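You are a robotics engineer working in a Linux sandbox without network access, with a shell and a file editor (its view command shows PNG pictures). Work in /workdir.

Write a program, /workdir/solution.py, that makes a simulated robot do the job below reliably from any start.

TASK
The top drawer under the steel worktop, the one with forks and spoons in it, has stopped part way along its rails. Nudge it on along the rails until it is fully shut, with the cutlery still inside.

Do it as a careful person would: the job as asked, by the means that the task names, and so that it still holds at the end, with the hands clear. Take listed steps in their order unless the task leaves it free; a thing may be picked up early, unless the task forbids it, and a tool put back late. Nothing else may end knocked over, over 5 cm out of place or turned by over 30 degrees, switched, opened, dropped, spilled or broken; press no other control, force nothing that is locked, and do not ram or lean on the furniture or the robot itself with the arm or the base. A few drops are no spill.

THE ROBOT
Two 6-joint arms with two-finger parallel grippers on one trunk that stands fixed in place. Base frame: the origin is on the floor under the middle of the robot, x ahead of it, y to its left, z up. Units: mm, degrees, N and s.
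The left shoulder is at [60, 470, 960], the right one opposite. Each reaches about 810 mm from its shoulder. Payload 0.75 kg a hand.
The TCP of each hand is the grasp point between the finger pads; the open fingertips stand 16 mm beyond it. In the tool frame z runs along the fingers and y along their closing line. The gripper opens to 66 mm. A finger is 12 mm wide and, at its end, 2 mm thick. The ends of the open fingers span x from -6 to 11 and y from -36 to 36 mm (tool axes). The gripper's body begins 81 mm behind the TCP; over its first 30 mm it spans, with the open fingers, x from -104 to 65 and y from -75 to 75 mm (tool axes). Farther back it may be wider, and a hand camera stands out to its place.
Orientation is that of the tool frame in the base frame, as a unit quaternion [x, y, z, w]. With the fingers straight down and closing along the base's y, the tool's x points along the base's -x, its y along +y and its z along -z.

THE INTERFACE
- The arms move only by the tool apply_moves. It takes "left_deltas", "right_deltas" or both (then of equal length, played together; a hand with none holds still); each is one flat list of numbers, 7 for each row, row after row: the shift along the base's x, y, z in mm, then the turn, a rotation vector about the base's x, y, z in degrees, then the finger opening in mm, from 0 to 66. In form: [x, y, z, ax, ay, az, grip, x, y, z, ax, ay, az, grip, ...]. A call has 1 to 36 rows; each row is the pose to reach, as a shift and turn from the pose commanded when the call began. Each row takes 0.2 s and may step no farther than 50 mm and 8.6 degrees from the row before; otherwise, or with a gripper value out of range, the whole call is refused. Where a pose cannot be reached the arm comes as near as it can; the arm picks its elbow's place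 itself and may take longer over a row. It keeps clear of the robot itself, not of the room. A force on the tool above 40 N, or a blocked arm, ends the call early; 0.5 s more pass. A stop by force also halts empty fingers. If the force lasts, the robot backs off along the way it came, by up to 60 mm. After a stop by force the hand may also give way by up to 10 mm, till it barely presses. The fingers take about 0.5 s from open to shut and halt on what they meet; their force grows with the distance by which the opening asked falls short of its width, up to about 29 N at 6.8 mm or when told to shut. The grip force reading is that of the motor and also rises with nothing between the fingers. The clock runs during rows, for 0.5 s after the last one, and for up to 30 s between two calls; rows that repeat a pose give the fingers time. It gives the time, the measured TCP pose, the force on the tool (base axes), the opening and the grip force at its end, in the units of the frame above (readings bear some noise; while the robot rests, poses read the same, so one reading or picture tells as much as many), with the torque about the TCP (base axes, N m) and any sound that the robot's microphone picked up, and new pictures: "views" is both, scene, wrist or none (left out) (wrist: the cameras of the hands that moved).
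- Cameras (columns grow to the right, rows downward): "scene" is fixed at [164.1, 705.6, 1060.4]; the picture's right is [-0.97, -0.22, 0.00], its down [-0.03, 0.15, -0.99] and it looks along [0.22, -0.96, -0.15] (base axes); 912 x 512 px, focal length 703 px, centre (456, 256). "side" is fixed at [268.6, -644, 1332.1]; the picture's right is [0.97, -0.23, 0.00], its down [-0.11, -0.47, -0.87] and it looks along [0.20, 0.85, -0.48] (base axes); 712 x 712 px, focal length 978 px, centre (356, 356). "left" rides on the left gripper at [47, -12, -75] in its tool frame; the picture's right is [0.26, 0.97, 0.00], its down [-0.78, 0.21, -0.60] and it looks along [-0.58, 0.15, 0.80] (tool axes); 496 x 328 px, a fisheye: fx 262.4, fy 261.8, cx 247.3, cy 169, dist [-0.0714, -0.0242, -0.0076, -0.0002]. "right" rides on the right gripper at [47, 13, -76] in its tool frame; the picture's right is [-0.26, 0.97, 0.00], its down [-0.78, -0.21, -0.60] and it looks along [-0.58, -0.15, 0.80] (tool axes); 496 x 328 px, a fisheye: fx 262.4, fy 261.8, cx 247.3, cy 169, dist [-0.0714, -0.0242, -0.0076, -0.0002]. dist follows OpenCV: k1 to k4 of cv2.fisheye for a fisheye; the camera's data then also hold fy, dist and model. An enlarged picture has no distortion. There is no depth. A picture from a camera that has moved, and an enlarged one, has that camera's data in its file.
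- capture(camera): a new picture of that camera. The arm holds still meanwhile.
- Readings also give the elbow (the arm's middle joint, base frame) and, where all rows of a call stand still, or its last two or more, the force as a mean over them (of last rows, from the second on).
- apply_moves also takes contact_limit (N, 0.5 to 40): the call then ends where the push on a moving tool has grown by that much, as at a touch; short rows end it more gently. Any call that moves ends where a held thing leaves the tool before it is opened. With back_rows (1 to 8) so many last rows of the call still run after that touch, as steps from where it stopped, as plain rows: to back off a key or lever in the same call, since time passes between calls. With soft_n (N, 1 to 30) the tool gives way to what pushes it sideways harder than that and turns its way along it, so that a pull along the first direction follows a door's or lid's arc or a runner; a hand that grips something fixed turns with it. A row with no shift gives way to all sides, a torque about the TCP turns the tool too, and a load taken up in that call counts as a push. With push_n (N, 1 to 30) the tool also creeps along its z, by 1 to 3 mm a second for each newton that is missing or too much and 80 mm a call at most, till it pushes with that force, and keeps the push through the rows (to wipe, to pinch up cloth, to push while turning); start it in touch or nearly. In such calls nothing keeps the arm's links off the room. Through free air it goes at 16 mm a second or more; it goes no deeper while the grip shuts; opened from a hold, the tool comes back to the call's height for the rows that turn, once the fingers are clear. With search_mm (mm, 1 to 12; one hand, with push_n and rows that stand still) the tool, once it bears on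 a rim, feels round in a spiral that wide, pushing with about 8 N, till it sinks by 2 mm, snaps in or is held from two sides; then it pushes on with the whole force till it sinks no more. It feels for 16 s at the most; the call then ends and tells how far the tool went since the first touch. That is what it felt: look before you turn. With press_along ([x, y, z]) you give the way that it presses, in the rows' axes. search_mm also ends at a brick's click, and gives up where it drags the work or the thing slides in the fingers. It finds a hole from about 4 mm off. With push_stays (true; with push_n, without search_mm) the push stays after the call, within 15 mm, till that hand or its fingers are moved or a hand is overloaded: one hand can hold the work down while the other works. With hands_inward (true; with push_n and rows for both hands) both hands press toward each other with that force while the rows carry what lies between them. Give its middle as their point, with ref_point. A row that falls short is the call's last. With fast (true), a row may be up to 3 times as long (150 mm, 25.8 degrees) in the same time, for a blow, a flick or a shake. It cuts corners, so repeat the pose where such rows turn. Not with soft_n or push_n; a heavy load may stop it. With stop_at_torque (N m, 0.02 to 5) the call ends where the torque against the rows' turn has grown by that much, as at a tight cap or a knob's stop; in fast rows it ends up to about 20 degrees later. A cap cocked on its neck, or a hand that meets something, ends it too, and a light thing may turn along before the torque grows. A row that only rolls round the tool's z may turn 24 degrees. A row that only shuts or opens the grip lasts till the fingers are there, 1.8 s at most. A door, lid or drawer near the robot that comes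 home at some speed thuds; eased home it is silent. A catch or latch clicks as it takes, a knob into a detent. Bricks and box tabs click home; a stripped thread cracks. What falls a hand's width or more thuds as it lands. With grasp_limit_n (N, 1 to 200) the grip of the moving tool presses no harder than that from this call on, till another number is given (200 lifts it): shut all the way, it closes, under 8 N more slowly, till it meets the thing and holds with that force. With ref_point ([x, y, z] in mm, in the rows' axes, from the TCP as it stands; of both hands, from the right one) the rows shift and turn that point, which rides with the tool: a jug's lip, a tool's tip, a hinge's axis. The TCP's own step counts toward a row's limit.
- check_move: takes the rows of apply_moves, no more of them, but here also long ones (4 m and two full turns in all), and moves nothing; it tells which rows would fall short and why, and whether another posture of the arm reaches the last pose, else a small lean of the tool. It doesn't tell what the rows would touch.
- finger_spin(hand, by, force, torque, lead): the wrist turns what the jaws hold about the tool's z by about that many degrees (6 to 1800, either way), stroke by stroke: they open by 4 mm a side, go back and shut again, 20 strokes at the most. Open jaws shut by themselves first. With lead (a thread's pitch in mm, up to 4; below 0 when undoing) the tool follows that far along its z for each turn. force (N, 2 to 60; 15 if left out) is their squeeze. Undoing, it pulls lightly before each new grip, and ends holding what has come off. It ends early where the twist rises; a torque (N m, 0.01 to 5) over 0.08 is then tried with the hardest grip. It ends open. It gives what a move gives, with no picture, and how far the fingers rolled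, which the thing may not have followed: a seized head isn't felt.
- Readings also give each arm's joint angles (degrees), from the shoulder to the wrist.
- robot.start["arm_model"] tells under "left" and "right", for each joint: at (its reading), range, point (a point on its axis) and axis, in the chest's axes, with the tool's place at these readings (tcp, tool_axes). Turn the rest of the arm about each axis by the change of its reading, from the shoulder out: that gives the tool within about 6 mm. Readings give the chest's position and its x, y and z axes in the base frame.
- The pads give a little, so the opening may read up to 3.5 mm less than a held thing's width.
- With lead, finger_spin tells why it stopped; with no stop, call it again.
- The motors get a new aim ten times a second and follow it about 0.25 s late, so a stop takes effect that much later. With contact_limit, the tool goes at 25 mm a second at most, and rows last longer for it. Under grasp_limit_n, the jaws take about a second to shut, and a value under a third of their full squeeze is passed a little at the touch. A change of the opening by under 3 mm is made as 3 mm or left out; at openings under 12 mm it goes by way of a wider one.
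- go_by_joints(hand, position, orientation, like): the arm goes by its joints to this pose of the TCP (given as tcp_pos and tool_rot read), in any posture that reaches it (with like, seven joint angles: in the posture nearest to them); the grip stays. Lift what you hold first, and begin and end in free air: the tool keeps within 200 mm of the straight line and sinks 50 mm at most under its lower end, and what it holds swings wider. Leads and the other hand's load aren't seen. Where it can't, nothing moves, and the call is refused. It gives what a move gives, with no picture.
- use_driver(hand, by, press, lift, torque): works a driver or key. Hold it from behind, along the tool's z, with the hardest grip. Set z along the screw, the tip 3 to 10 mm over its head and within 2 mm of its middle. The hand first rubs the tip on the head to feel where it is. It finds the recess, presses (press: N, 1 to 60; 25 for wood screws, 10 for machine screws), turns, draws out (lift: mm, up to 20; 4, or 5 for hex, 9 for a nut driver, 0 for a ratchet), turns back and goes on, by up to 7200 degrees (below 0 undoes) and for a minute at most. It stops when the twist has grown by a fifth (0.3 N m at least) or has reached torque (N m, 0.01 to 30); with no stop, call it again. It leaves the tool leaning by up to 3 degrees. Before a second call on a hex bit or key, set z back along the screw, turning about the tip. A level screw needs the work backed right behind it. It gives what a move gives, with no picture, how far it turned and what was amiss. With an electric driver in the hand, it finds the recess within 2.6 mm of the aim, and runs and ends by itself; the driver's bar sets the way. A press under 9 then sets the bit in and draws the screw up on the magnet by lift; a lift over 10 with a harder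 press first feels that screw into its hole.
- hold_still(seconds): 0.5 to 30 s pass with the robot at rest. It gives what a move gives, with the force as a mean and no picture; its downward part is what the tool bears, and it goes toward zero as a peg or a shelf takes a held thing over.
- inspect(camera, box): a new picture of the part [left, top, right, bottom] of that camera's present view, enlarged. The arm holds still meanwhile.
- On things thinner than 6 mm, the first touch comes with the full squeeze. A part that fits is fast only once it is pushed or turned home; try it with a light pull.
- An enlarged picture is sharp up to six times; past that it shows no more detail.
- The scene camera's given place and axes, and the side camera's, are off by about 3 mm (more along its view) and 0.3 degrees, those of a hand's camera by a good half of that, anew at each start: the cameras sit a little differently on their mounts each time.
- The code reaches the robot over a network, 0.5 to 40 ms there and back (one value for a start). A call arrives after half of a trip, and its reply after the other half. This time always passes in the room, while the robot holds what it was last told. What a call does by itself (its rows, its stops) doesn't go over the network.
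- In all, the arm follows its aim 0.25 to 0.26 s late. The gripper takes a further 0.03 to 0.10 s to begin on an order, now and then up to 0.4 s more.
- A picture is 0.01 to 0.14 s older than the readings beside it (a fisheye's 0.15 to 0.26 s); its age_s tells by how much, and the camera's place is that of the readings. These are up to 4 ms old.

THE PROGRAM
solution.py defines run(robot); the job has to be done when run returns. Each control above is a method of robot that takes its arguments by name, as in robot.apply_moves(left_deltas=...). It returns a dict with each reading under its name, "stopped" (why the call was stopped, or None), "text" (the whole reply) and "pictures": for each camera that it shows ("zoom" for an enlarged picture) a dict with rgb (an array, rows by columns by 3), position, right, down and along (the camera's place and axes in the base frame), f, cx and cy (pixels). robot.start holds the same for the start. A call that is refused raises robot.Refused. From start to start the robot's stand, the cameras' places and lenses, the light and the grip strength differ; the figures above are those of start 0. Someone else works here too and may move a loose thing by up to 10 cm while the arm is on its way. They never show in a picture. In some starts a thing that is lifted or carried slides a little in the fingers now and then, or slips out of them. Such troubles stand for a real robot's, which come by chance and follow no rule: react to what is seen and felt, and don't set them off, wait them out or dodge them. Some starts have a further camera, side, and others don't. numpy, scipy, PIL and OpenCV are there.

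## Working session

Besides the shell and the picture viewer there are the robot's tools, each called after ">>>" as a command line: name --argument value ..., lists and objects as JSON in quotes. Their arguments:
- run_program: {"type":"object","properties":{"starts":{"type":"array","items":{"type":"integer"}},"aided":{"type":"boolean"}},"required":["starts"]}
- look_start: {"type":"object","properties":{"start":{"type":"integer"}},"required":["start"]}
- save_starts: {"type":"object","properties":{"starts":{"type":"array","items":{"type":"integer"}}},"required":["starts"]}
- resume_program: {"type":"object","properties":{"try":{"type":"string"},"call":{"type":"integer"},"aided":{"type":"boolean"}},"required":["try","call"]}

Start 0 reads:
clock: 0.0
left_tcp_pos: [267.5, 112.2, 1066.5]
left_tool_rot: [0.001, 1.0, 0.005, -0.003]
left_force: [0.0, 0.0, 0.0]
left_ft_torque: [0.0, -0.02, 0.04]
left_opening: 66.0
left_grip_force: 0.0
left_joint angles: [59.9, 11.3, 0.0, 74.2, 0.0, 95.2, 59.8]
left_elbow: [119.1, 369.0, 1243.0]
right_tcp_pos: [394.4, -137.2, 976.0]
right_tool_rot: [-0.001, 1.0, -0.004, -0.004]
right_force: [0.3, 0.2, -0.4]
right_ft_torque: [-0.04, 0.01, -0.01]
right_opening: 66.0
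right_grip_force: 0.1
right_joint angles: [44.8, 24.0, 0.0, 72.6, 0.0, 84.2, 44.7]
right_elbow: [185.1, -346.0, 1209.8]
chest position: [-0.0, -0.1, 960.0]
chest axes: [[1.0, -0.0002, 0.0], [0.0002, 1.0, 0.0], [0.0, 0.0, 1.0]]
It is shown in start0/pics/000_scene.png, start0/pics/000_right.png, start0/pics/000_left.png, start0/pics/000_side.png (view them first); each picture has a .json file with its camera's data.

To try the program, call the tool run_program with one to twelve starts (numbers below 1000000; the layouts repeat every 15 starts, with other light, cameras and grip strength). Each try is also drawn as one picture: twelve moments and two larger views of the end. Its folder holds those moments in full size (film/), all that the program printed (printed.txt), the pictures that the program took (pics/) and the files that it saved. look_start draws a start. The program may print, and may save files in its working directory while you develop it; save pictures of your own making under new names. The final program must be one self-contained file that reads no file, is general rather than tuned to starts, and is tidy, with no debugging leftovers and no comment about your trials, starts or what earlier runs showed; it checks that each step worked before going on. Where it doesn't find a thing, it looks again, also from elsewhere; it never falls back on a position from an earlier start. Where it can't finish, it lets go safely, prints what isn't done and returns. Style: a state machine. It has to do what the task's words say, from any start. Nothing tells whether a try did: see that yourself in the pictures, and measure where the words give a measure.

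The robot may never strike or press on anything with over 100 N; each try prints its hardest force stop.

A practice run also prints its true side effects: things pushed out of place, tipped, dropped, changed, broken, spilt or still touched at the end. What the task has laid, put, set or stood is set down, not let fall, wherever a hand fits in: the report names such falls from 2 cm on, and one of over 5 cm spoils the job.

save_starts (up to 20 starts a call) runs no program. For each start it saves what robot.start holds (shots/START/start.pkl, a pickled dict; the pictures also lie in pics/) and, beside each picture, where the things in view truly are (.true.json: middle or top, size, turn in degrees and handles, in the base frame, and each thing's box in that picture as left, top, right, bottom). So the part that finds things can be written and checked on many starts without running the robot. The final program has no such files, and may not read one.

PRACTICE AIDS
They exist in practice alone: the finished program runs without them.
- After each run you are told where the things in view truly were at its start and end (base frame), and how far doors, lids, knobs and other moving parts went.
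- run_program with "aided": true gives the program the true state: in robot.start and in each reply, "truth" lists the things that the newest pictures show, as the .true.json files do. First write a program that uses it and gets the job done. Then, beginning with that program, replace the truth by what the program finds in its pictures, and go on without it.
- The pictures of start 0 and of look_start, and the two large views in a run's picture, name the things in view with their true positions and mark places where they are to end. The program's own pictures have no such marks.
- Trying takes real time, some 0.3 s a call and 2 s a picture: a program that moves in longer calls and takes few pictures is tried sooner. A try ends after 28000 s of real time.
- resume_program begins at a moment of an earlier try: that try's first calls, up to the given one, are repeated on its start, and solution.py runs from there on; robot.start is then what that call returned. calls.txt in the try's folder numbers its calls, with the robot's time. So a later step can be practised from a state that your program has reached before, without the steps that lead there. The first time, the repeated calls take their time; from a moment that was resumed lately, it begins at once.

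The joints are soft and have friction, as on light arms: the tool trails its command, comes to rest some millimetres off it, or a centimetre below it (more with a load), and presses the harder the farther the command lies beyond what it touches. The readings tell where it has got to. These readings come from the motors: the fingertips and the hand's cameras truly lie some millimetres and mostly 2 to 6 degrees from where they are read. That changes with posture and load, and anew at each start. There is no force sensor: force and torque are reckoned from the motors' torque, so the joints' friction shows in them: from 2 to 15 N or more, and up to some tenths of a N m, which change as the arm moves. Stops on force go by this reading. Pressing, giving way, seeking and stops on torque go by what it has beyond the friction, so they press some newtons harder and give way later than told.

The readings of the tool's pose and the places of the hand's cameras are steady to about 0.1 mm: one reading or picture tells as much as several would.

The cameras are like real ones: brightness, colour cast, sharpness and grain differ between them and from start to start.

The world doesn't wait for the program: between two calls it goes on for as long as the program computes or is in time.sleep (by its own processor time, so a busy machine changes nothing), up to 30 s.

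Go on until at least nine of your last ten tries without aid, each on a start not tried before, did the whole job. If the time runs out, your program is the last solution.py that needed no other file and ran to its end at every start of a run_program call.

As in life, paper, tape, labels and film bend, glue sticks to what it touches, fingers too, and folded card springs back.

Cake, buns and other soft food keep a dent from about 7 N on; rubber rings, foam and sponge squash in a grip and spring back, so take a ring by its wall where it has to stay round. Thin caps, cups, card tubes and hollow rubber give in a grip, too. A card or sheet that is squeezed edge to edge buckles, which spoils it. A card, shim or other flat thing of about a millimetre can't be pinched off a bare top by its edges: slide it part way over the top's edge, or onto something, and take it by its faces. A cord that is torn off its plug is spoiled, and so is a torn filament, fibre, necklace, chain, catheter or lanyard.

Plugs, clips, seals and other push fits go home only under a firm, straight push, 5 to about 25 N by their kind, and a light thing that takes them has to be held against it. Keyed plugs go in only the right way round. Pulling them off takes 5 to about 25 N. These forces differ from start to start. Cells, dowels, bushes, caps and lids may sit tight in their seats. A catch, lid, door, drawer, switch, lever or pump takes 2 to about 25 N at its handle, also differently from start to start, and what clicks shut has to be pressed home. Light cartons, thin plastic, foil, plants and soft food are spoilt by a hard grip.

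```bash
cd /workdir; ls -laR . | head -50; cat start0/pics/*.json
```

```text
.:
total 16
drwxr-xr-x  4 agent agent 4096 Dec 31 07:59 .
drwxr-xr-x 22 root  root  4096 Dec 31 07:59 ..
drwxr-xr-x  2 agent agent 4096 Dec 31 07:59 pics
drwxr-xr-x  3 agent agent 4096 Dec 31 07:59 start0

./pics:
total 8
drwxr-xr-x 2 agent agent 4096 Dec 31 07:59 .
drwxr-xr-x 4 agent agent 4096 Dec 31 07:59 ..

./start0:
total 12
drwxr-xr-x 3 agent agent 4096 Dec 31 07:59 .
drwxr-xr-x 4 agent agent 4096 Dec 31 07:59 ..
drwxr-xr-x 2 agent agent 4096 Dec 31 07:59 pics

./start0/pics:
total 1688
drwxr-xr-x 2 agent agent   4096 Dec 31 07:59 .
drwxr-xr-x 3 agent agent   4096 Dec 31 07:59 ..
-rw-r--r-- 1 agent agent    272 Jan  1  1970 000_left.json
-rw-r--r-- 1 agent agent 237398 Jan  1  1970 000_left.png
-rw-r--r-- 1 agent agent    274 Jan  1  1970 000_right.json
-rw-r--r-- 1 agent agent 229904 Jan  1  1970 000_right.png
-rw-r--r-- 1 agent agent    196 Jan  1  1970 000_scene.json
-rw-r--r-- 1 agent agent 536090 Jan  1  1970 000_scene.png
-rw-r--r-- 1 agent agent    197 Jan  1  1970 000_side.json
-rw-r--r-- 1 agent agent 695356 Jan  1  1970 000_side.png
{"position": [221.2, 99.5, 1142.8], "right": [-0.2554, 0.9668, 0.0105], "down": [0.7788, 0.1993, 0.5946], "along": [0.5728, 0.16, -0.8039], "f": 262.4, "cx": 247.3, "cy": 169.0, "fy": 261.8, "dist": [-0.0714, -0.0242, -0.0076, -0.0002], "model": "fisheye", "age_s": 0.243}{"position": [349.5, -124.3, 1052.1], "right": [0.2548, 0.9669, -0.0109], "down": [0.781, -0.1991, 0.592], "along": [0.5702, -0.1593, -0.806], "f": 262.4, "cx": 247.3, "cy": 169.0, "fy": 261.8, "dist": [-0.0714, -0.0242, -0.0076, -0.0002], "model": "fisheye", "age_s": 0.19}{"position": [164.1, 705.6, 1060.4], "right": [-0.9748, -0.2229, 0.0], "down": [-0.0345, 0.151, -0.9879], "along":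 [0.2202, -0.9631, -0.1549], "f": 703.4, "cx": 456.0, "cy": 256.0, "age_s": 0.107}{"position": [268.6, -644.0, 1332.1], "right": [0.9736, -0.2282, 0.0], "down": [-0.1106, -0.4719, -0.8747], "along": [0.1996, 0.8516, -0.4847], "f": 978.1, "cx": 356.0, "cy": 356.0, "age_s": 0.109}
```

View /workdir/start0/pics/000_scene.png

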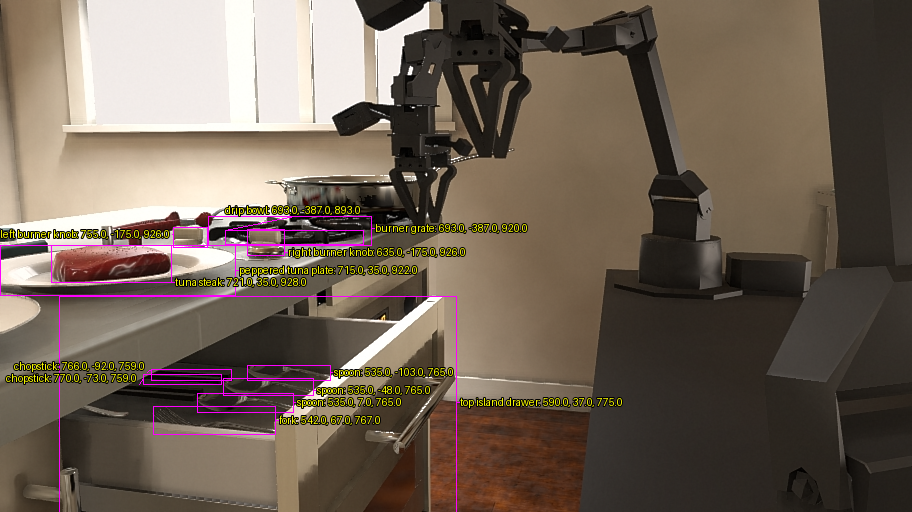

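View /workdir/start0/pics/000_side.png

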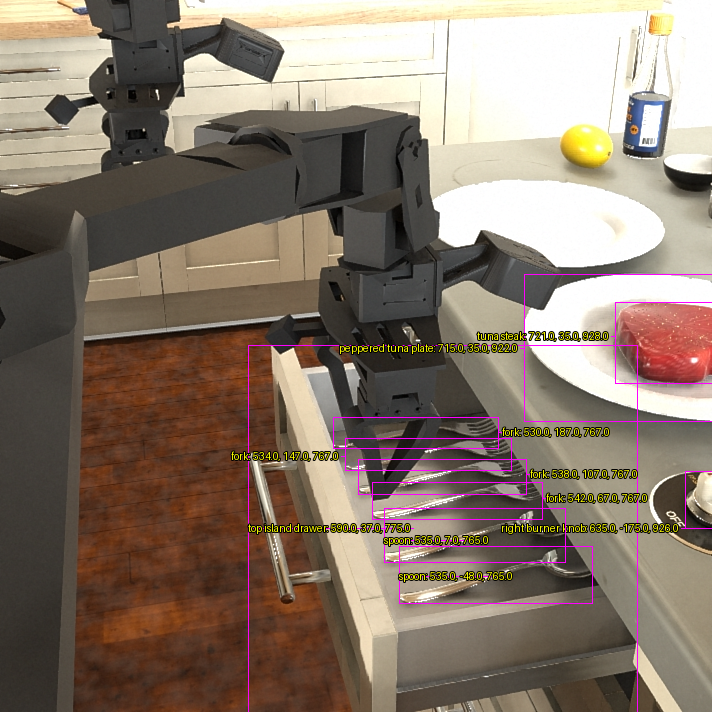

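View /workdir/start0/pics/000_left.png

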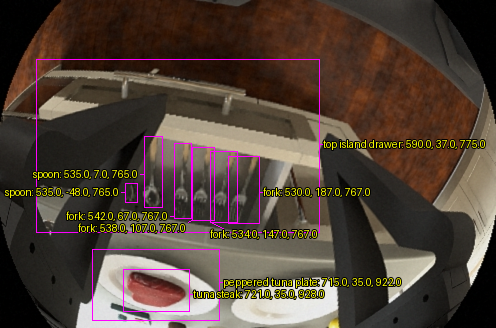

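View /workdir/start0/pics/000_right.png

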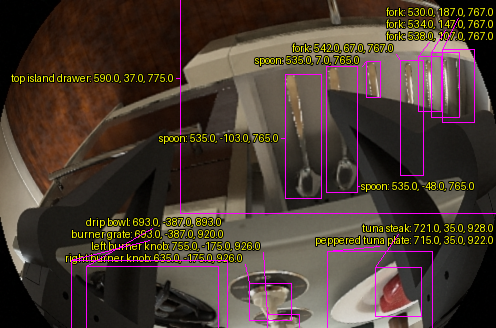

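>>> save_starts --starts '[0,1,2,3,4,5,6,7,8,9,10,11,12,13,14,15,16,17,18,19]'

```text
shots/0: start.pkl, pics/000_scene.true.json, pics/000_right.true.json, pics/000_left.true.json, pics/000_side.true.json
shots/1: start.pkl, pics/000_scene.true.json, pics/000_right.true.json, pics/000_left.true.json, pics/000_side.true.json
shots/2: start.pkl, pics/000_scene.true.json, pics/000_right.true.json, pics/000_left.true.json, pics/000_side.true.json
shots/3: start.pkl, pics/000_scene.true.json, pics/000_right.true.json, pics/000_left.true.json, pics/000_side.true.json
shots/4: start.pkl, pics/000_scene.true.json, pics/000_right.true.json, pics/000_left.true.json, pics/000_side.true.json
shots/5: start.pkl, pics/000_scene.true.json, pics/000_right.true.json, pics/000_left.true.json, pics/000_side.true.json
shots/6: start.pkl, pics/000_scene.true.json, pics/000_right.true.json, pics/000_left.true.json, pics/000_side.true.json
shots/7: start.pkl, pics/000_scene.true.json, pics/000_right.true.json, pics/000_left.true.json, pics/000_side.true.json
shots/8: start.pkl, pics/000_scene.true.json, pics/000_right.true.json, pics/000_left.true.json, pics/000_side.true.json
shots/9: start.pkl, pics/000_scene.true.json, pics/000_right.true.json, pics/000_left.true.json, pics/000_side.true.json
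shots/10: start.pkl, pics/000_scene.true.json, pics/000_right.true.json, pics/000_left.true.json, pics/000_side.true.json
shots/11: start.pkl, pics/000_scene.true.json, pics/000_right.true.json, pics/000_left.true.json, pics/000_side.true.json
shots/12: start.pkl, pics/000_scene.true.json, pics/000_right.true.json, pics/000_left.true.json, pics/000_side.true.json
shots/13: start.pkl, pics/000_scene.true.json, pics/000_right.true.json, pics/000_left.true.json, pics/000_side.true.json
shots/14: start.pkl, pics/000_scene.true.json, pics/000_right.true.json, pics/000_left.true.json, pics/000_side.true.json
shots/15: start.pkl, pics/000_scene.true.json, pics/000_right.true.json, pics/000_left.true.json, pics/000_side.true.json
shots/16: start.pkl, pics/000_scene.true.json, pics/000_right.true.json, pics/000_left.true.json, pics/000_side.true.json
shots/17: start.pkl, pics/000_scene.true.json, pics/000_right.true.json, pics/000_left.true.json, pics/000_side.true.json
shots/18: start.pkl, pics/000_scene.true.json, pics/000_right.true.json, pics/000_left.true.json, pics/000_side.true.json
shots/19: start.pkl, pics/000_scene.true.json, pics/000_right.true.json, pics/000_left.true.json, pics/000_side.true.json
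```

```bash
cd /workdir; ls shots/0 shots/0/pics; cat shots/0/pics/000_scene.true.json; python3 -c "
import pickle
d=pickle.load(open('shots/0/start.pkl','rb'))
for k,v in d.items():
    if k=='pictures':
        for c,p in v.items(): print(c,{a:(b if a!='rgb' else b.shape) for a,b in p.items()})
    else: print(k,repr(v))
"; nproc; python3 -c "import cv2,scipy,numpy;print(cv2.__version__,scipy.__version__,numpy.__version__)"; pip list 2>/dev/null
```

```text
shots/0:
pics
start.pkl

shots/0/pics:
000_left.json
000_left.png
000_left.true.json
000_right.json
000_right.png
000_right.true.json
000_scene.json
000_scene.png
000_scene.true.json
000_side.json
000_side.png
000_side.true.json
{"time_s": 0.0, "things": [{"name": "top island drawer", "centre": [590.0, 37.0, 775.0], "handles": [[344.0, 37.0, 792.0]], "moves": "slides", "axis": [-1.0, 0.0, 0.0], "now": 200.0, "shut_open": [0.0, 475.0], "box": [59, 296, 456, 512]}, {"name": "right burner knob", "centre": [635.0, -175.0, 926.0], "handles": [[635.0, -175.0, 937.0]], "moves": "turns", "axis": [0.0, 0.0, 1.0], "pivot": [635.0, -175.0, 914.0], "now": 0.0, "shut_open": [0.0, 180.0], "box": [247, 229, 284, 255]}, {"name": "spoon", "centre": [535.0, -103.0, 765.0], "size": [189.0, 39.0, 18.0], "yaw": -1.0, "tilt": 0, "foot_top_z": [756.0, 774.0], "handles": [[509.0, -103.0, 764.0]], "box": [247, 365, 330, 380]}, {"name": "spoon", "centre": [535.0, -48.0, 765.0], "size": [189.0, 39.0, 18.0], "yaw": 0.0, "tilt": 0, "foot_top_z": [756.0, 774.0], "handles": [[509.0, -48.0, 764.0]], "box": [223, 378, 313, 395]}, {"name": "spoon", "centre": [535.0, 7.0, 765.0], "size": [189.0, 39.0, 18.0], "yaw": 1.0, "tilt": 0, "foot_top_z": [756.0, 774.0], "handles": [[509.0, 6.0, 764.0]], "box": [197, 393, 293, 412]}, {"name": "fork", "centre":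 [542.0, 67.0, 767.0], "size": [195.0, 25.0, 22.0], "yaw": 1.0, "tilt": 0, "foot_top_z": [756.0, 778.0], "handles": [[515.0, 66.0, 763.0]], "box": [153, 406, 275, 434]}, {"name": "fork", "centre": [538.0, 107.0, 767.0], "size": [195.0, 25.0, 22.0], "yaw": 0.0, "tilt": 0, "foot_top_z": [756.0, 778.0], "handles": [[511.0, 107.0, 763.0]]}, {"name": "left burner knob", "centre": [755.0, -175.0, 926.0], "handles": [[755.0, -175.0, 937.0]], "moves": "turns", "axis": [0.0, 0.0, 1.0], "pivot": [755.0, -175.0, 914.0], "now": 0.0, "shut_open": [0.0, 180.0], "box": [173, 227, 207, 247]}, {"name": "peppered tuna plate", "centre": [715.0, 35.0, 922.0], "size": [270.0, 270.0, 24.0], "yaw": -70.0, "tilt": 0, "foot_top_z": [910.0, 934.0], "box": [0, 245, 235, 295]}, {"name": "tuna steak", "centre": [721.0, 35.0, 928.0], "corners": [[770.0, 60.0, 920.0], [686.0, 93.0, 925.0], [664.0, -3.0, 925.0], [777.0, -7.0, 925.0]], "top_z": 943.0, "box": [51, 245, 171, 282]}, {"name": "fork", "centre": [534.0, 147.0, 767.0], "size": [195.0, 25.0, 22.0], "yaw": -1.0, "tilt": 0, "foot_top_z": [756.0, 778.0], "handles": [[507.0, 147.0, 763.0]]}, {"name": "burner grate", "centre": [693.0, -387.0, 920.0], "size": [242.0, 242.0, 24.0], "yaw": -89.0, "tilt": 0, "foot_top_z": [908.0, 932.0], "box": [208, 216, 371, 245]}, {"name": "drip bowl", "centre": [693.0, -387.0, 893.0], "size": [228.0, 228.0, 25.0], "yaw": -90.0, "tilt": 0, "foot_top_z": [881.0, 906.0], "box": [225, 230, 363, 244]}, {"name": "chopstick", "centre": [766.0, -92.0, 759.0], "size": [230.0, 7.0, 7.0], "yaw": 1.0, "tilt": 0, "foot_top_z": [756.0, 763.0], "box": [151, 369, 231, 380]}, {"name": "chopstick", "centre": [770.0, -73.0, 759.0], "size": [230.0, 7.0, 7.0], "yaw": 2.0, "tilt": 0, "foot_top_z": [756.0, 763.0], "box": [143, 374, 221, 384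]}, {"name": "fork", "centre": [530.0, 187.0, 767.0], "size": [195.0, 25.0, 22.0], "yaw": -2.0, "tilt": 0, "foot_top_z": [756.0, 778.0], "handles": [[503.0, 188.0, 763.0]]}]}stopped None
text 'clock: 0.0\nleft_tcp_pos: [267.5, 112.2, 1066.5]\nleft_tool_rot: [0.001, 1.0, 0.005, -0.003]\nleft_force: [0.0, 0.0, 0.0]\nleft_ft_torque: [0.0, -0.02, 0.04]\nleft_opening: 66.0\nleft_grip_force: 0.0\nleft_joint angles: [59.9, 11.3, 0.0, 74.2, 0.0, 95.2, 59.8]\nleft_elbow: [119.1, 369.0, 1243.0]\nright_tcp_pos: [394.4, -137.2, 976.0]\nright_tool_rot: [-0.001, 1.0, -0.004, -0.004]\nright_force: [0.3, 0.2, -0.4]\nright_ft_torque: [-0.04, 0.01, -0.01]\nright_opening: 66.0\nright_grip_force: 0.1\nright_joint angles: [44.8, 24.0, 0.0, 72.6, 0.0, 84.2, 44.7]\nright_elbow: [185.1, -346.0, 1209.8]\nchest position: [-0.0, -0.1, 960.0]\nchest axes: [[1.0, -0.0002, 0.0], [0.0002, 1.0, 0.0], [0.0, 0.0, 1.0]]'
clock 0.0
left_tcp_pos [267.5, 112.2, 1066.5]
left_tool_rot [0.001, 1.0, 0.005, -0.003]
left_force [0.0, 0.0, 0.0]
left_ft_torque [0.0, -0.02, 0.04]
left_opening 66.0
left_grip_force 0.0
left_joint angles [59.9, 11.3, 0.0, 74.2, 0.0, 95.2, 59.8]
left_elbow [119.1, 369.0, 1243.0]
right_tcp_pos [394.4, -137.2, 976.0]
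right_tool_rot [-0.001, 1.0, -0.004, -0.004]
right_force [0.3, 0.2, -0.4]
right_ft_torque [-0.04, 0.01, -0.01]
right_opening 66.0
right_grip_force 0.1
right_joint angles [44.8, 24.0, 0.0, 72.6, 0.0, 84.2, 44.7]
right_elbow [185.1, -346.0, 1209.8]
chest position [-0.0, -0.1, 960.0]
chest axes [[1.0, -0.0002, 0.0], [0.0002, 1.0, 0.0], [0.0, 0.0, 1.0]]
scene {'position': array([ 164.1,  705.6, 1060.4]), 'right': array([-0.9748, -0.2229,  0.    ]), 'down': array([-0.0345,  0.151 , -0.9879]), 'along': array([ 0.2202, -0.9631, -0.1549]), 'f': 703.4, 'cx': 456.0, 'cy': 256.0, 'age_s': 0.107, 'rgb': (512, 912, 3)}
right {'position': array([ 349.5, -124.3, 1052.1]), 'right': array([ 0.2548,  0.9669, -0.0109]), 'down': array([ 0.781 , -0.1991,  0.592 ]), 'along': array([ 0.5702, -0.1593, -0.806 ]), 'f': 262.4, 'cx': 247.3, 'cy': 169.0, 'fy': 261.8, 'dist': array([-0.0714, -0.0242, -0.0076, -0.0002]), 'model': 'fisheye', 'age_s': 0.19, 'rgb': (328, 496, 3)}
left {'position': array([ 221.2,   99.5, 1142.8]), 'right': array([-0.2554,  0.9668,  0.0105]), 'down': array([0.7788, 0.1993, 0.5946]), 'along': array([ 0.5728,  0.16  , -0.8039]), 'f': 262.4, 'cx': 247.3, 'cy': 169.0, 'fy': 261.8, 'dist': array([-0.0714, -0.0242, -0.0076, -0.0002]), 'model': 'fisheye', 'age_s': 0.243, 'rgb': (328, 496, 3)}
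side {'position': array([ 268.6, -644. , 1332.1]), 'right': array([ 0.9736, -0.2282,  0.    ]), 'down': array([-0.1106, -0.4719, -0.8747]), 'along': array([ 0.1996,  0.8516, -0.4847]), 'f': 978.1, 'cx': 356.0, 'cy': 356.0, 'age_s': 0.109, 'rgb': (712, 712, 3)}
arm_model {'left': {'at': [59.85, 11.25, 0.0, 74.25, 0.04, 95.18, 59.76], 'range': [[-175.0, 175.0], [-104.0, 70.0], [0.0, 0.0], [2.0, 178.0], [-175.0, 175.0], [-105.0, 126.0], [-175.0, 175.0]], 'point': [[60.0, 470.0, -48.0], [60.0, 470.0, 0.0], [60.0, 470.0, 0.0], [118.7, 368.9, 282.6], [218.9, 196.5, 298.3], [268.9, 110.3, 306.2], [268.3, 111.3, 201.4]], 'axis': [[0.0, 0.0, -1.0], [0.8647, 0.5023, 0.0], [0.0, 0.0, 0.0], [0.8647, 0.5023, 0.0], [-0.5007, 0.8621, -0.0785], [0.8647, 0.5022, -0.0007], [0.0065, -0.0098, 0.9999]], 'slides': [False, False, False, False, False, False, False], 'tcp': [267.7, 112.2, 106.4], 'tool_axes': [[-1.0, 0.0008, 0.0057], [0.0009, 1.0, 0.0098], [-0.0057, 0.0098, -0.9999]]}, 'right': {'at': [44.84, 23.97, 0.0, 72.56, 0.05, 84.22, 44.73], 'range': [[-175.0, 175.0], [-104.0, 70.0], [0.0, 0.0], [2.0, 178.0], [-175.0, 175.0], [-105.0, 126.0], [-175.0, 175.0]], 'point': [[60.0, -470.0, -48.1], [60.0, -470.0, 0.0], [60.0, -470.0, 0.0], [185.0, -345.7, 249.9], [325.9, -205.6, 227.2], [396.3, -135.5, 215.9], [395.3, -136.4, 111.1]], 'axis': [[0.0, 0.0, 1.0], [-0.7052, 0.709, 0.0], [0.0, 0.0, 0.0], [-0.7052, 0.709, 0.0], [0.7044, 0.7006, -0.1136], [-0.7051, 0.7091, 0.0008], [-0.0097, -0.0085, -0.9999]], 'slides': [False, False, False, False, False, False, False], 'tcp': [394.5, -137.2, 16.1], 'tool_axes': [[-1.0, -0.0011, 0.0089], [-0.0012, 1.0, -0.0085], [-0.0089, -0.0085, -0.9999]]}}
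2
4.12.0 1.16.1 2.3.5
```

```bash
cd /workdir; cat > summ.py <<'E'
import pickle,json,glob,sys,os
import numpy as np
ss=sorted(int(s) for s in os.listdir('shots'))
for s in ss:
    d=pickle.load(open(f'shots/{s}/start.pkl','rb'))
    th={}
    for f in glob.glob(f'shots/{s}/pics/*.true.json'):
        for t in json.load(open(f))['things']:
            th[t['name']]=t
    t=th.get('top island drawer')
    print(s,t and (t['centre'],t['handles'],t['axis'],t['now']),'L',d['left_tcp_pos'],'R',d['right_tcp_pos'],d['chest position'])
    print('     ',[(c,p['position'].round().tolist(),p['along'].round(2).tolist(),p['f'],p['rgb'].shape[:2]) for c,p in d['pictures'].items() if c in('scene','side')],[(c,p['f'],p['rgb'].shape[:2],p.get('model')) for c,p in d['pictures'].items() if c in('left',)])
    print('     ',[ (n,t['now']) for n,t in th.items() if 'moves' in t])
E
python3 summ.py
```

```text
0 ([590.0, 37.0, 775.0], [[344.0, 37.0, 792.0]], [-1.0, 0.0, 0.0], 200.0) L [267.5, 112.2, 1066.5] R [394.4, -137.2, 976.0] [-0.0, -0.1, 960.0]
      [('scene', [164.0, 706.0, 1060.0], [0.22, -0.96, -0.15], 703.4, (512, 912)), ('side', [269.0, -644.0, 1332.0], [0.2, 0.85, -0.48], 978.1, (712, 712))] [('left', 262.4, (328, 496), 'fisheye')]
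      [('top island drawer', 200.0), ('right burner knob', 0.0), ('left burner knob', 0.0)]
1 ([540.0, -13.0, 775.0], [[294.0, -13.0, 792.0]], [-1.0, 0.0, 0.0], 200.0) L [329.7, 128.9, 996.6] R [317.4, -156.3, 1025.6] [-0.0, -0.0, 959.9]
      [('scene', [130.0, -723.0, 1100.0], [0.19, 0.96, -0.2], 703.4, (512, 912)), ('side', [122.0, -137.0, 1652.0], [0.21, 0.2, -0.96], 978.1, (712, 712))] [('left', 262.4, (328, 496), 'fisheye')]
      [('top island drawer', 200.0), ('right burner knob', 0.0), ('left burner knob', 0.0), ('oven mode dial', 0.0)]
2 ([540.0, 37.0, 775.0], [[294.0, 37.0, 792.0]], [-1.0, 0.0, 0.0], 200.0) L [374.8, 185.3, 1004.0] R [345.0, -78.9, 1001.9] [0.1, 0.1, 960.0]
      [('scene', [197.0, -665.0, 1098.0], [0.1, 0.97, -0.21], 703.4, (512, 912)), ('side', [77.0, 25.0, 1650.0], [0.27, 0.03, -0.96], 823.1, (712, 712))] [('left', 262.4, (328, 496), 'fisheye')]
      [('top island drawer', 200.0), ('right burner knob', 0.0), ('left burner knob', 0.0), ('oven mode dial', 0.0)]
3 ([590.0, 37.0, 775.0], [[344.0, 37.0, 792.0]], [-1.0, 0.0, 0.0], 200.0) L [366.1, 202.5, 991.7] R [340.2, -96.5, 996.2] [-0.1, -0.0, 960.0]
      [('scene', [-183.0, 499.0, 1222.0], [0.68, -0.66, -0.32], 703.4, (512, 912)), ('side', [121.0, -136.0, 1623.0], [0.28, 0.26, -0.92], 978.1, (712, 712))] [('left', 262.4, (328, 496), 'fisheye')]
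      [('top island drawer', 200.0), ('right burner knob', 0.0), ('left burner knob', 0.0), ('oven mode dial', 0.0)]
4 ([540.0, -13.0, 775.0], [[294.0, -13.0, 792.0]], [-1.0, 0.0, 0.0], 200.0) L [335.9, 113.1, 1039.6] R [322.7, -146.3, 1049.3] [0.0, 0.0, 960.1]
      [('scene', [-180.0, -560.0, 1143.0], [0.59, 0.78, -0.23], 703.4, (512, 912)), ('side', [69.0, -86.0, 1645.0], [0.29, 0.12, -0.95], 915.1, (712, 712))] [('left', 262.4, (328, 496), 'fisheye')]
      [('top island drawer', 200.0), ('right burner knob', 0.0), ('left burner knob', 0.0)]
5 ([540.0, 37.0, 775.0], [[294.0, 37.0, 792.0]], [-1.0, 0.0, 0.0], 200.0) L [373.5, 189.0, 1016.3] R [326.9, -135.8, 1009.7] [0.1, -0.1, 960.0]
      [('scene', [-148.0, -548.0, 1108.0], [0.55, 0.82, -0.19], 703.4, (512, 912)), ('side', [144.0, 1.0, 1666.0], [0.16, 0.11, -0.98], 866.8, (712, 712))] [('left', 262.4, (328, 496), 'fisheye')]
      [('top island drawer', 200.0), ('right burner knob', 0.0), ('left burner knob', 0.0), ('oven mode dial', 0.0)]
6 ([590.0, 37.0, 775.0], [[344.0, 37.0, 792.0]], [-1.0, 0.0, 0.0], 200.0) L [382.2, 170.4, 978.1] R [330.9, -124.6, 1024.8] [0.1, 0.0, 960.1]
      [('scene', [131.0, 714.0, 1137.0], [0.39, -0.89, -0.24], 703.4, (512, 912)), ('side', [161.0, 20.0, 1660.0], [0.22, 0.1, -0.97], 795.8, (712, 712))] [('left', 262.4, (328, 496), 'fisheye')]
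      [('top island drawer', 200.0), ('right burner knob', 0.0), ('left burner knob', 0.0), ('oven mode dial', 0.0)]
7 ([540.0, -13.0, 775.0], [[294.0, -13.0, 792.0]], [-1.0, 0.0, 0.0], 200.0) L [270.1, 106.0, 1066.4] R [366.4, -201.5, 1002.5] [0.2, 0.2, 960.0]
      [('scene', [297.0, -783.0, 1070.0], [-0.01, 0.99, -0.16], 703.4, (512, 912)), ('side', [-88.0, -384.0, 1485.0], [0.53, 0.53, -0.66], 933.0, (712, 712))] [('left', 262.4, (328, 496), 'fisheye')]
      [('top island drawer', 200.0), ('right burner knob', 0.0), ('left burner knob', 0.0), ('oven mode dial', 0.0), ('pilot igniter button', -0.0)]
8 ([540.0, 37.0, 775.0], [[294.0, 37.0, 792.0]], [-1.0, 0.0, 0.0], 200.0) L [374.1, 186.1, 989.5] R [331.0, -125.5, 1037.4] [0.0, 0.1, 959.7]
      [('scene', [248.0, -706.0, 1052.0], [0.04, 0.99, -0.14], 703.4, (512, 912)), ('side', [201.0, 638.0, 1356.0], [0.23, -0.81, -0.54], 978.1, (712, 712))] [('left', 262.4, (328, 496), 'fisheye')]
      [('top island drawer', 200.0), ('right burner knob', 0.0), ('left burner knob', 0.0), ('oven mode dial', 0.0)]
9 ([590.0, 37.0, 775.0], [[344.0, 37.0, 792.0]], [-1.0, 0.0, 0.0], 200.0) L [311.5, 168.7, 1073.4] R [278.0, -83.3, 1055.8] [-0.2, 0.2, 960.1]
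      [('scene', [-83.0, -528.0, 1162.0], [0.53, 0.8, -0.27], 703.4, (512, 912)), ('side', [104.0, 33.0, 1643.0], [0.31, 0.01, -0.95], 831.7, (712, 712))] [('left', 262.4, (328, 496), 'fisheye')]
      [('top island drawer', 200.0), ('right burner knob', 0.0)]
10 ([540.0, -13.0, 775.0], [[294.0, -13.0, 792.0]], [-1.0, 0.0, 0.0], 200.0) L [316.7, 158.4, 1036.9] R [320.6, -150.4, 1034.9] [0.2, -0.1, 959.8]
      [('scene', [-150.0, -568.0, 1129.0], [0.56, 0.8, -0.22], 703.4, (512, 912)), ('side', [82.0, 97.0, 1646.0], [0.29, -0.11, -0.95], 885.9, (712, 712))] [('left', 262.4, (328, 496), 'fisheye')]
      [('top island drawer', 200.0), ('right burner knob', 0.0), ('left burner knob', 0.0), ('oven mode dial', 0.0)]
11 ([540.0, 37.0, 775.0], [[294.0, 37.0, 792.0]], [-1.0, 0.0, 0.0], 200.0) L [366.9, 200.6, 1029.1] R [325.6, -138.8, 1051.1] [-0.0, 0.0, 960.1]
      [('scene', [374.0, 766.0, 1052.0], [-0.1, -0.98, -0.16], 703.4, (512, 912)), ('side', [90.0, 174.0, 1640.0], [0.28, -0.19, -0.94], 978.1, (712, 712))] [('left', 262.4, (328, 496), 'fisheye')]
      [('top island drawer', 200.0), ('right burner knob', 0.0), ('left burner knob', 0.0), ('oven mode dial', 0.0)]
12 ([540.0, -13.0, 775.0], [[294.0, -13.0, 792.0]], [-1.0, 0.0, 0.0], 200.0) L [332.4, 122.5, 1036.5] R [319.6, -151.4, 1022.9] [-0.0, 0.1, 960.0]
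      [('scene', [279.0, -747.0, 1084.0], [0.01, 0.98, -0.19], 703.4, (512, 912)), ('side', [4.0, -8.0, 1624.0], [0.38, -0.01, -0.92], 856.1, (712, 712))] [('left', 262.4, (328, 496), 'fisheye')]
      [('top island drawer', 200.0), ('right burner knob', 0.0), ('left burner knob', 0.0), ('oven mode dial', 0.0)]
13 ([540.0, 37.0, 775.0], [[294.0, 37.0, 792.0]], [-1.0, 0.0, 0.0], 200.0) L [348.6, 231.2, 983.7] R [271.5, -100.5, 1065.9] [-0.0, 0.1, 960.1]
      [('scene', [297.0, 798.0, 1103.0], [-0.01, -0.98, -0.21], 703.4, (512, 912)), ('side', [9.0, 34.0, 1627.0], [0.37, 0.03, -0.93], 853.5, (712, 712))] [('left', 262.4, (328, 496), 'fisheye')]
      [('top island drawer', 200.0), ('right burner knob', 0.0)]
14 ([540.0, 37.0, 775.0], [[294.0, 37.0, 792.0]], [-1.0, 0.0, 0.0], 200.0) L [374.4, 249.4, 1065.8] R [274.7, -93.8, 1066.6] [-0.1, -0.0, 960.0]
      [('scene', [203.0, -609.0, 1217.0], [0.09, 0.91, -0.4], 703.4, (512, 912)), ('side', [53.0, -102.0, 1622.0], [0.32, 0.21, -0.92], 933.5, (712, 712))] [('left', 262.4, (328, 496), 'fisheye')]
      [('top island drawer', 200.0), ('right burner knob', 0.0)]
15 ([590.0, 37.0, 775.0], [[344.0, 37.0, 792.0]], [-1.0, 0.0, 0.0], 200.0) L [350.1, 229.0, 1061.0] R [265.1, -117.6, 1076.5] [0.1, -0.1, 960.0]
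      [('scene', [-141.0, 561.0, 1198.0], [0.61, -0.73, -0.29], 703.4, (512, 912)), ('side', [142.0, 130.0, 1651.0], [0.28, -0.05, -0.96], 837.4, (712, 712))] [('left', 262.4, (328, 496), 'fisheye')]
      [('top island drawer', 200.0), ('right burner knob', 0.0)]
16 ([540.0, -13.0, 775.0], [[294.0, -13.0, 792.0]], [-1.0, 0.0, 0.0], 200.0) L [277.6, 83.9, 1058.2] R [364.6, -205.1, 1037.6] [-0.2, -0.0, 960.0]
      [('scene', [-184.0, 461.0, 1189.0], [0.63, -0.72, -0.29], 703.4, (512, 912)), ('side', [103.0, -136.0, 1658.0], [0.27, 0.1, -0.96], 895.7, (712, 712))] [('left', 262.4, (328, 496), 'fisheye')]
      [('top island drawer', 200.0), ('right burner knob', 0.0), ('left burner knob', 0.0), ('oven mode dial', 0.0)]
17 ([540.0, 37.0, 775.0], [[294.0, 37.0, 792.0]], [-1.0, 0.0, 0.0], 200.0) L [309.0, 174.0, 1076.1] R [335.8, -112.3, 1010.6] [-0.0, 0.0, 959.9]
      [('scene', [-198.0, 560.0, 1135.0], [0.61, -0.76, -0.22], 703.4, (512, 912)), ('side', [84.0, -10.0, 1651.0], [0.27, 0.06, -0.96], 833.2, (712, 712))] [('left', 262.4, (328, 496), 'fisheye')]
      [('top island drawer', 200.0), ('right burner knob', 0.0), ('left burner knob', 0.0), ('oven mode dial', 0.0)]
18 ([590.0, 37.0, 775.0], [[344.0, 37.0, 792.0]], [-1.0, 0.0, 0.0], 200.0) L [306.6, 177.9, 1063.9] R [387.8, -156.3, 979.3] [0.2, 0.1, 960.1]
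      [('scene', [246.0, -706.0, 1127.0], [0.1, 0.97, -0.23], 703.4, (512, 912)), ('side', [208.0, 626.0, 1336.0], [0.14, -0.83, -0.54], 850.2, (712, 712))] [('left', 262.4, (328, 496), 'fisheye')]
      [('top island drawer', 200.0), ('right burner knob', 0.0), ('left burner knob', 0.0), ('oven mode dial', 0.0)]
19 ([540.0, -13.0, 775.0], [[294.0, -13.0, 792.0]], [-1.0, 0.0, 0.0], 200.0) L [271.0, 103.8, 1072.9] R [268.1, -110.6, 1064.4] [-0.1, -0.1, 960.0]
      [('scene', [-155.0, 557.0, 1131.0], [0.56, -0.8, -0.22], 703.4, (512, 912)), ('side', [-108.0, 85.0, 1952.0], [0.37, -0.09, -0.92], 978.1, (712, 712))] [('left', 262.4, (328, 496), 'fisheye')]
      [('top island drawer', 200.0), ('right burner knob', 0.0)]
```

```bash
cd /workdir; mkdir -p v; cat > mont.py <<'E'
import pickle,sys,cv2,numpy as np
def mont(ims,cols,w,h):
    out=np.zeros((h*((len(ims)+cols-1)//cols),w*cols,3),np.uint8)
    for i,(n,im) in enumerate(ims):
        s=min(w/im.shape[1],h/im.shape[0]); im=cv2.resize(im,(int(im.shape[1]*s),int(im.shape[0]*s)),interpolation=cv2.INTER_AREA)
        y,x=(i//cols)*h,(i%cols)*w
        out[y:y+im.shape[0],x:x+im.shape[1]]=im
        cv2.putText(out,str(n),(x+5,y+20),0,0.7,(0,255,0),2)
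    return out
if __name__=='__main__':
  for cam in ['scene','side','left','right']:
    ims=[]
    for s in range(16):
        d=pickle.load(open(f'shots/{s}/start.pkl','rb'))
        if cam in d['pictures']: ims.append((s,d['pictures'][cam]['rgb']))
    cv2.imwrite(f'v/m_{cam}.png',mont(ims,4,496,328)[:,:,::-1])
E
python3 mont.py
```

```text
(no output)
```

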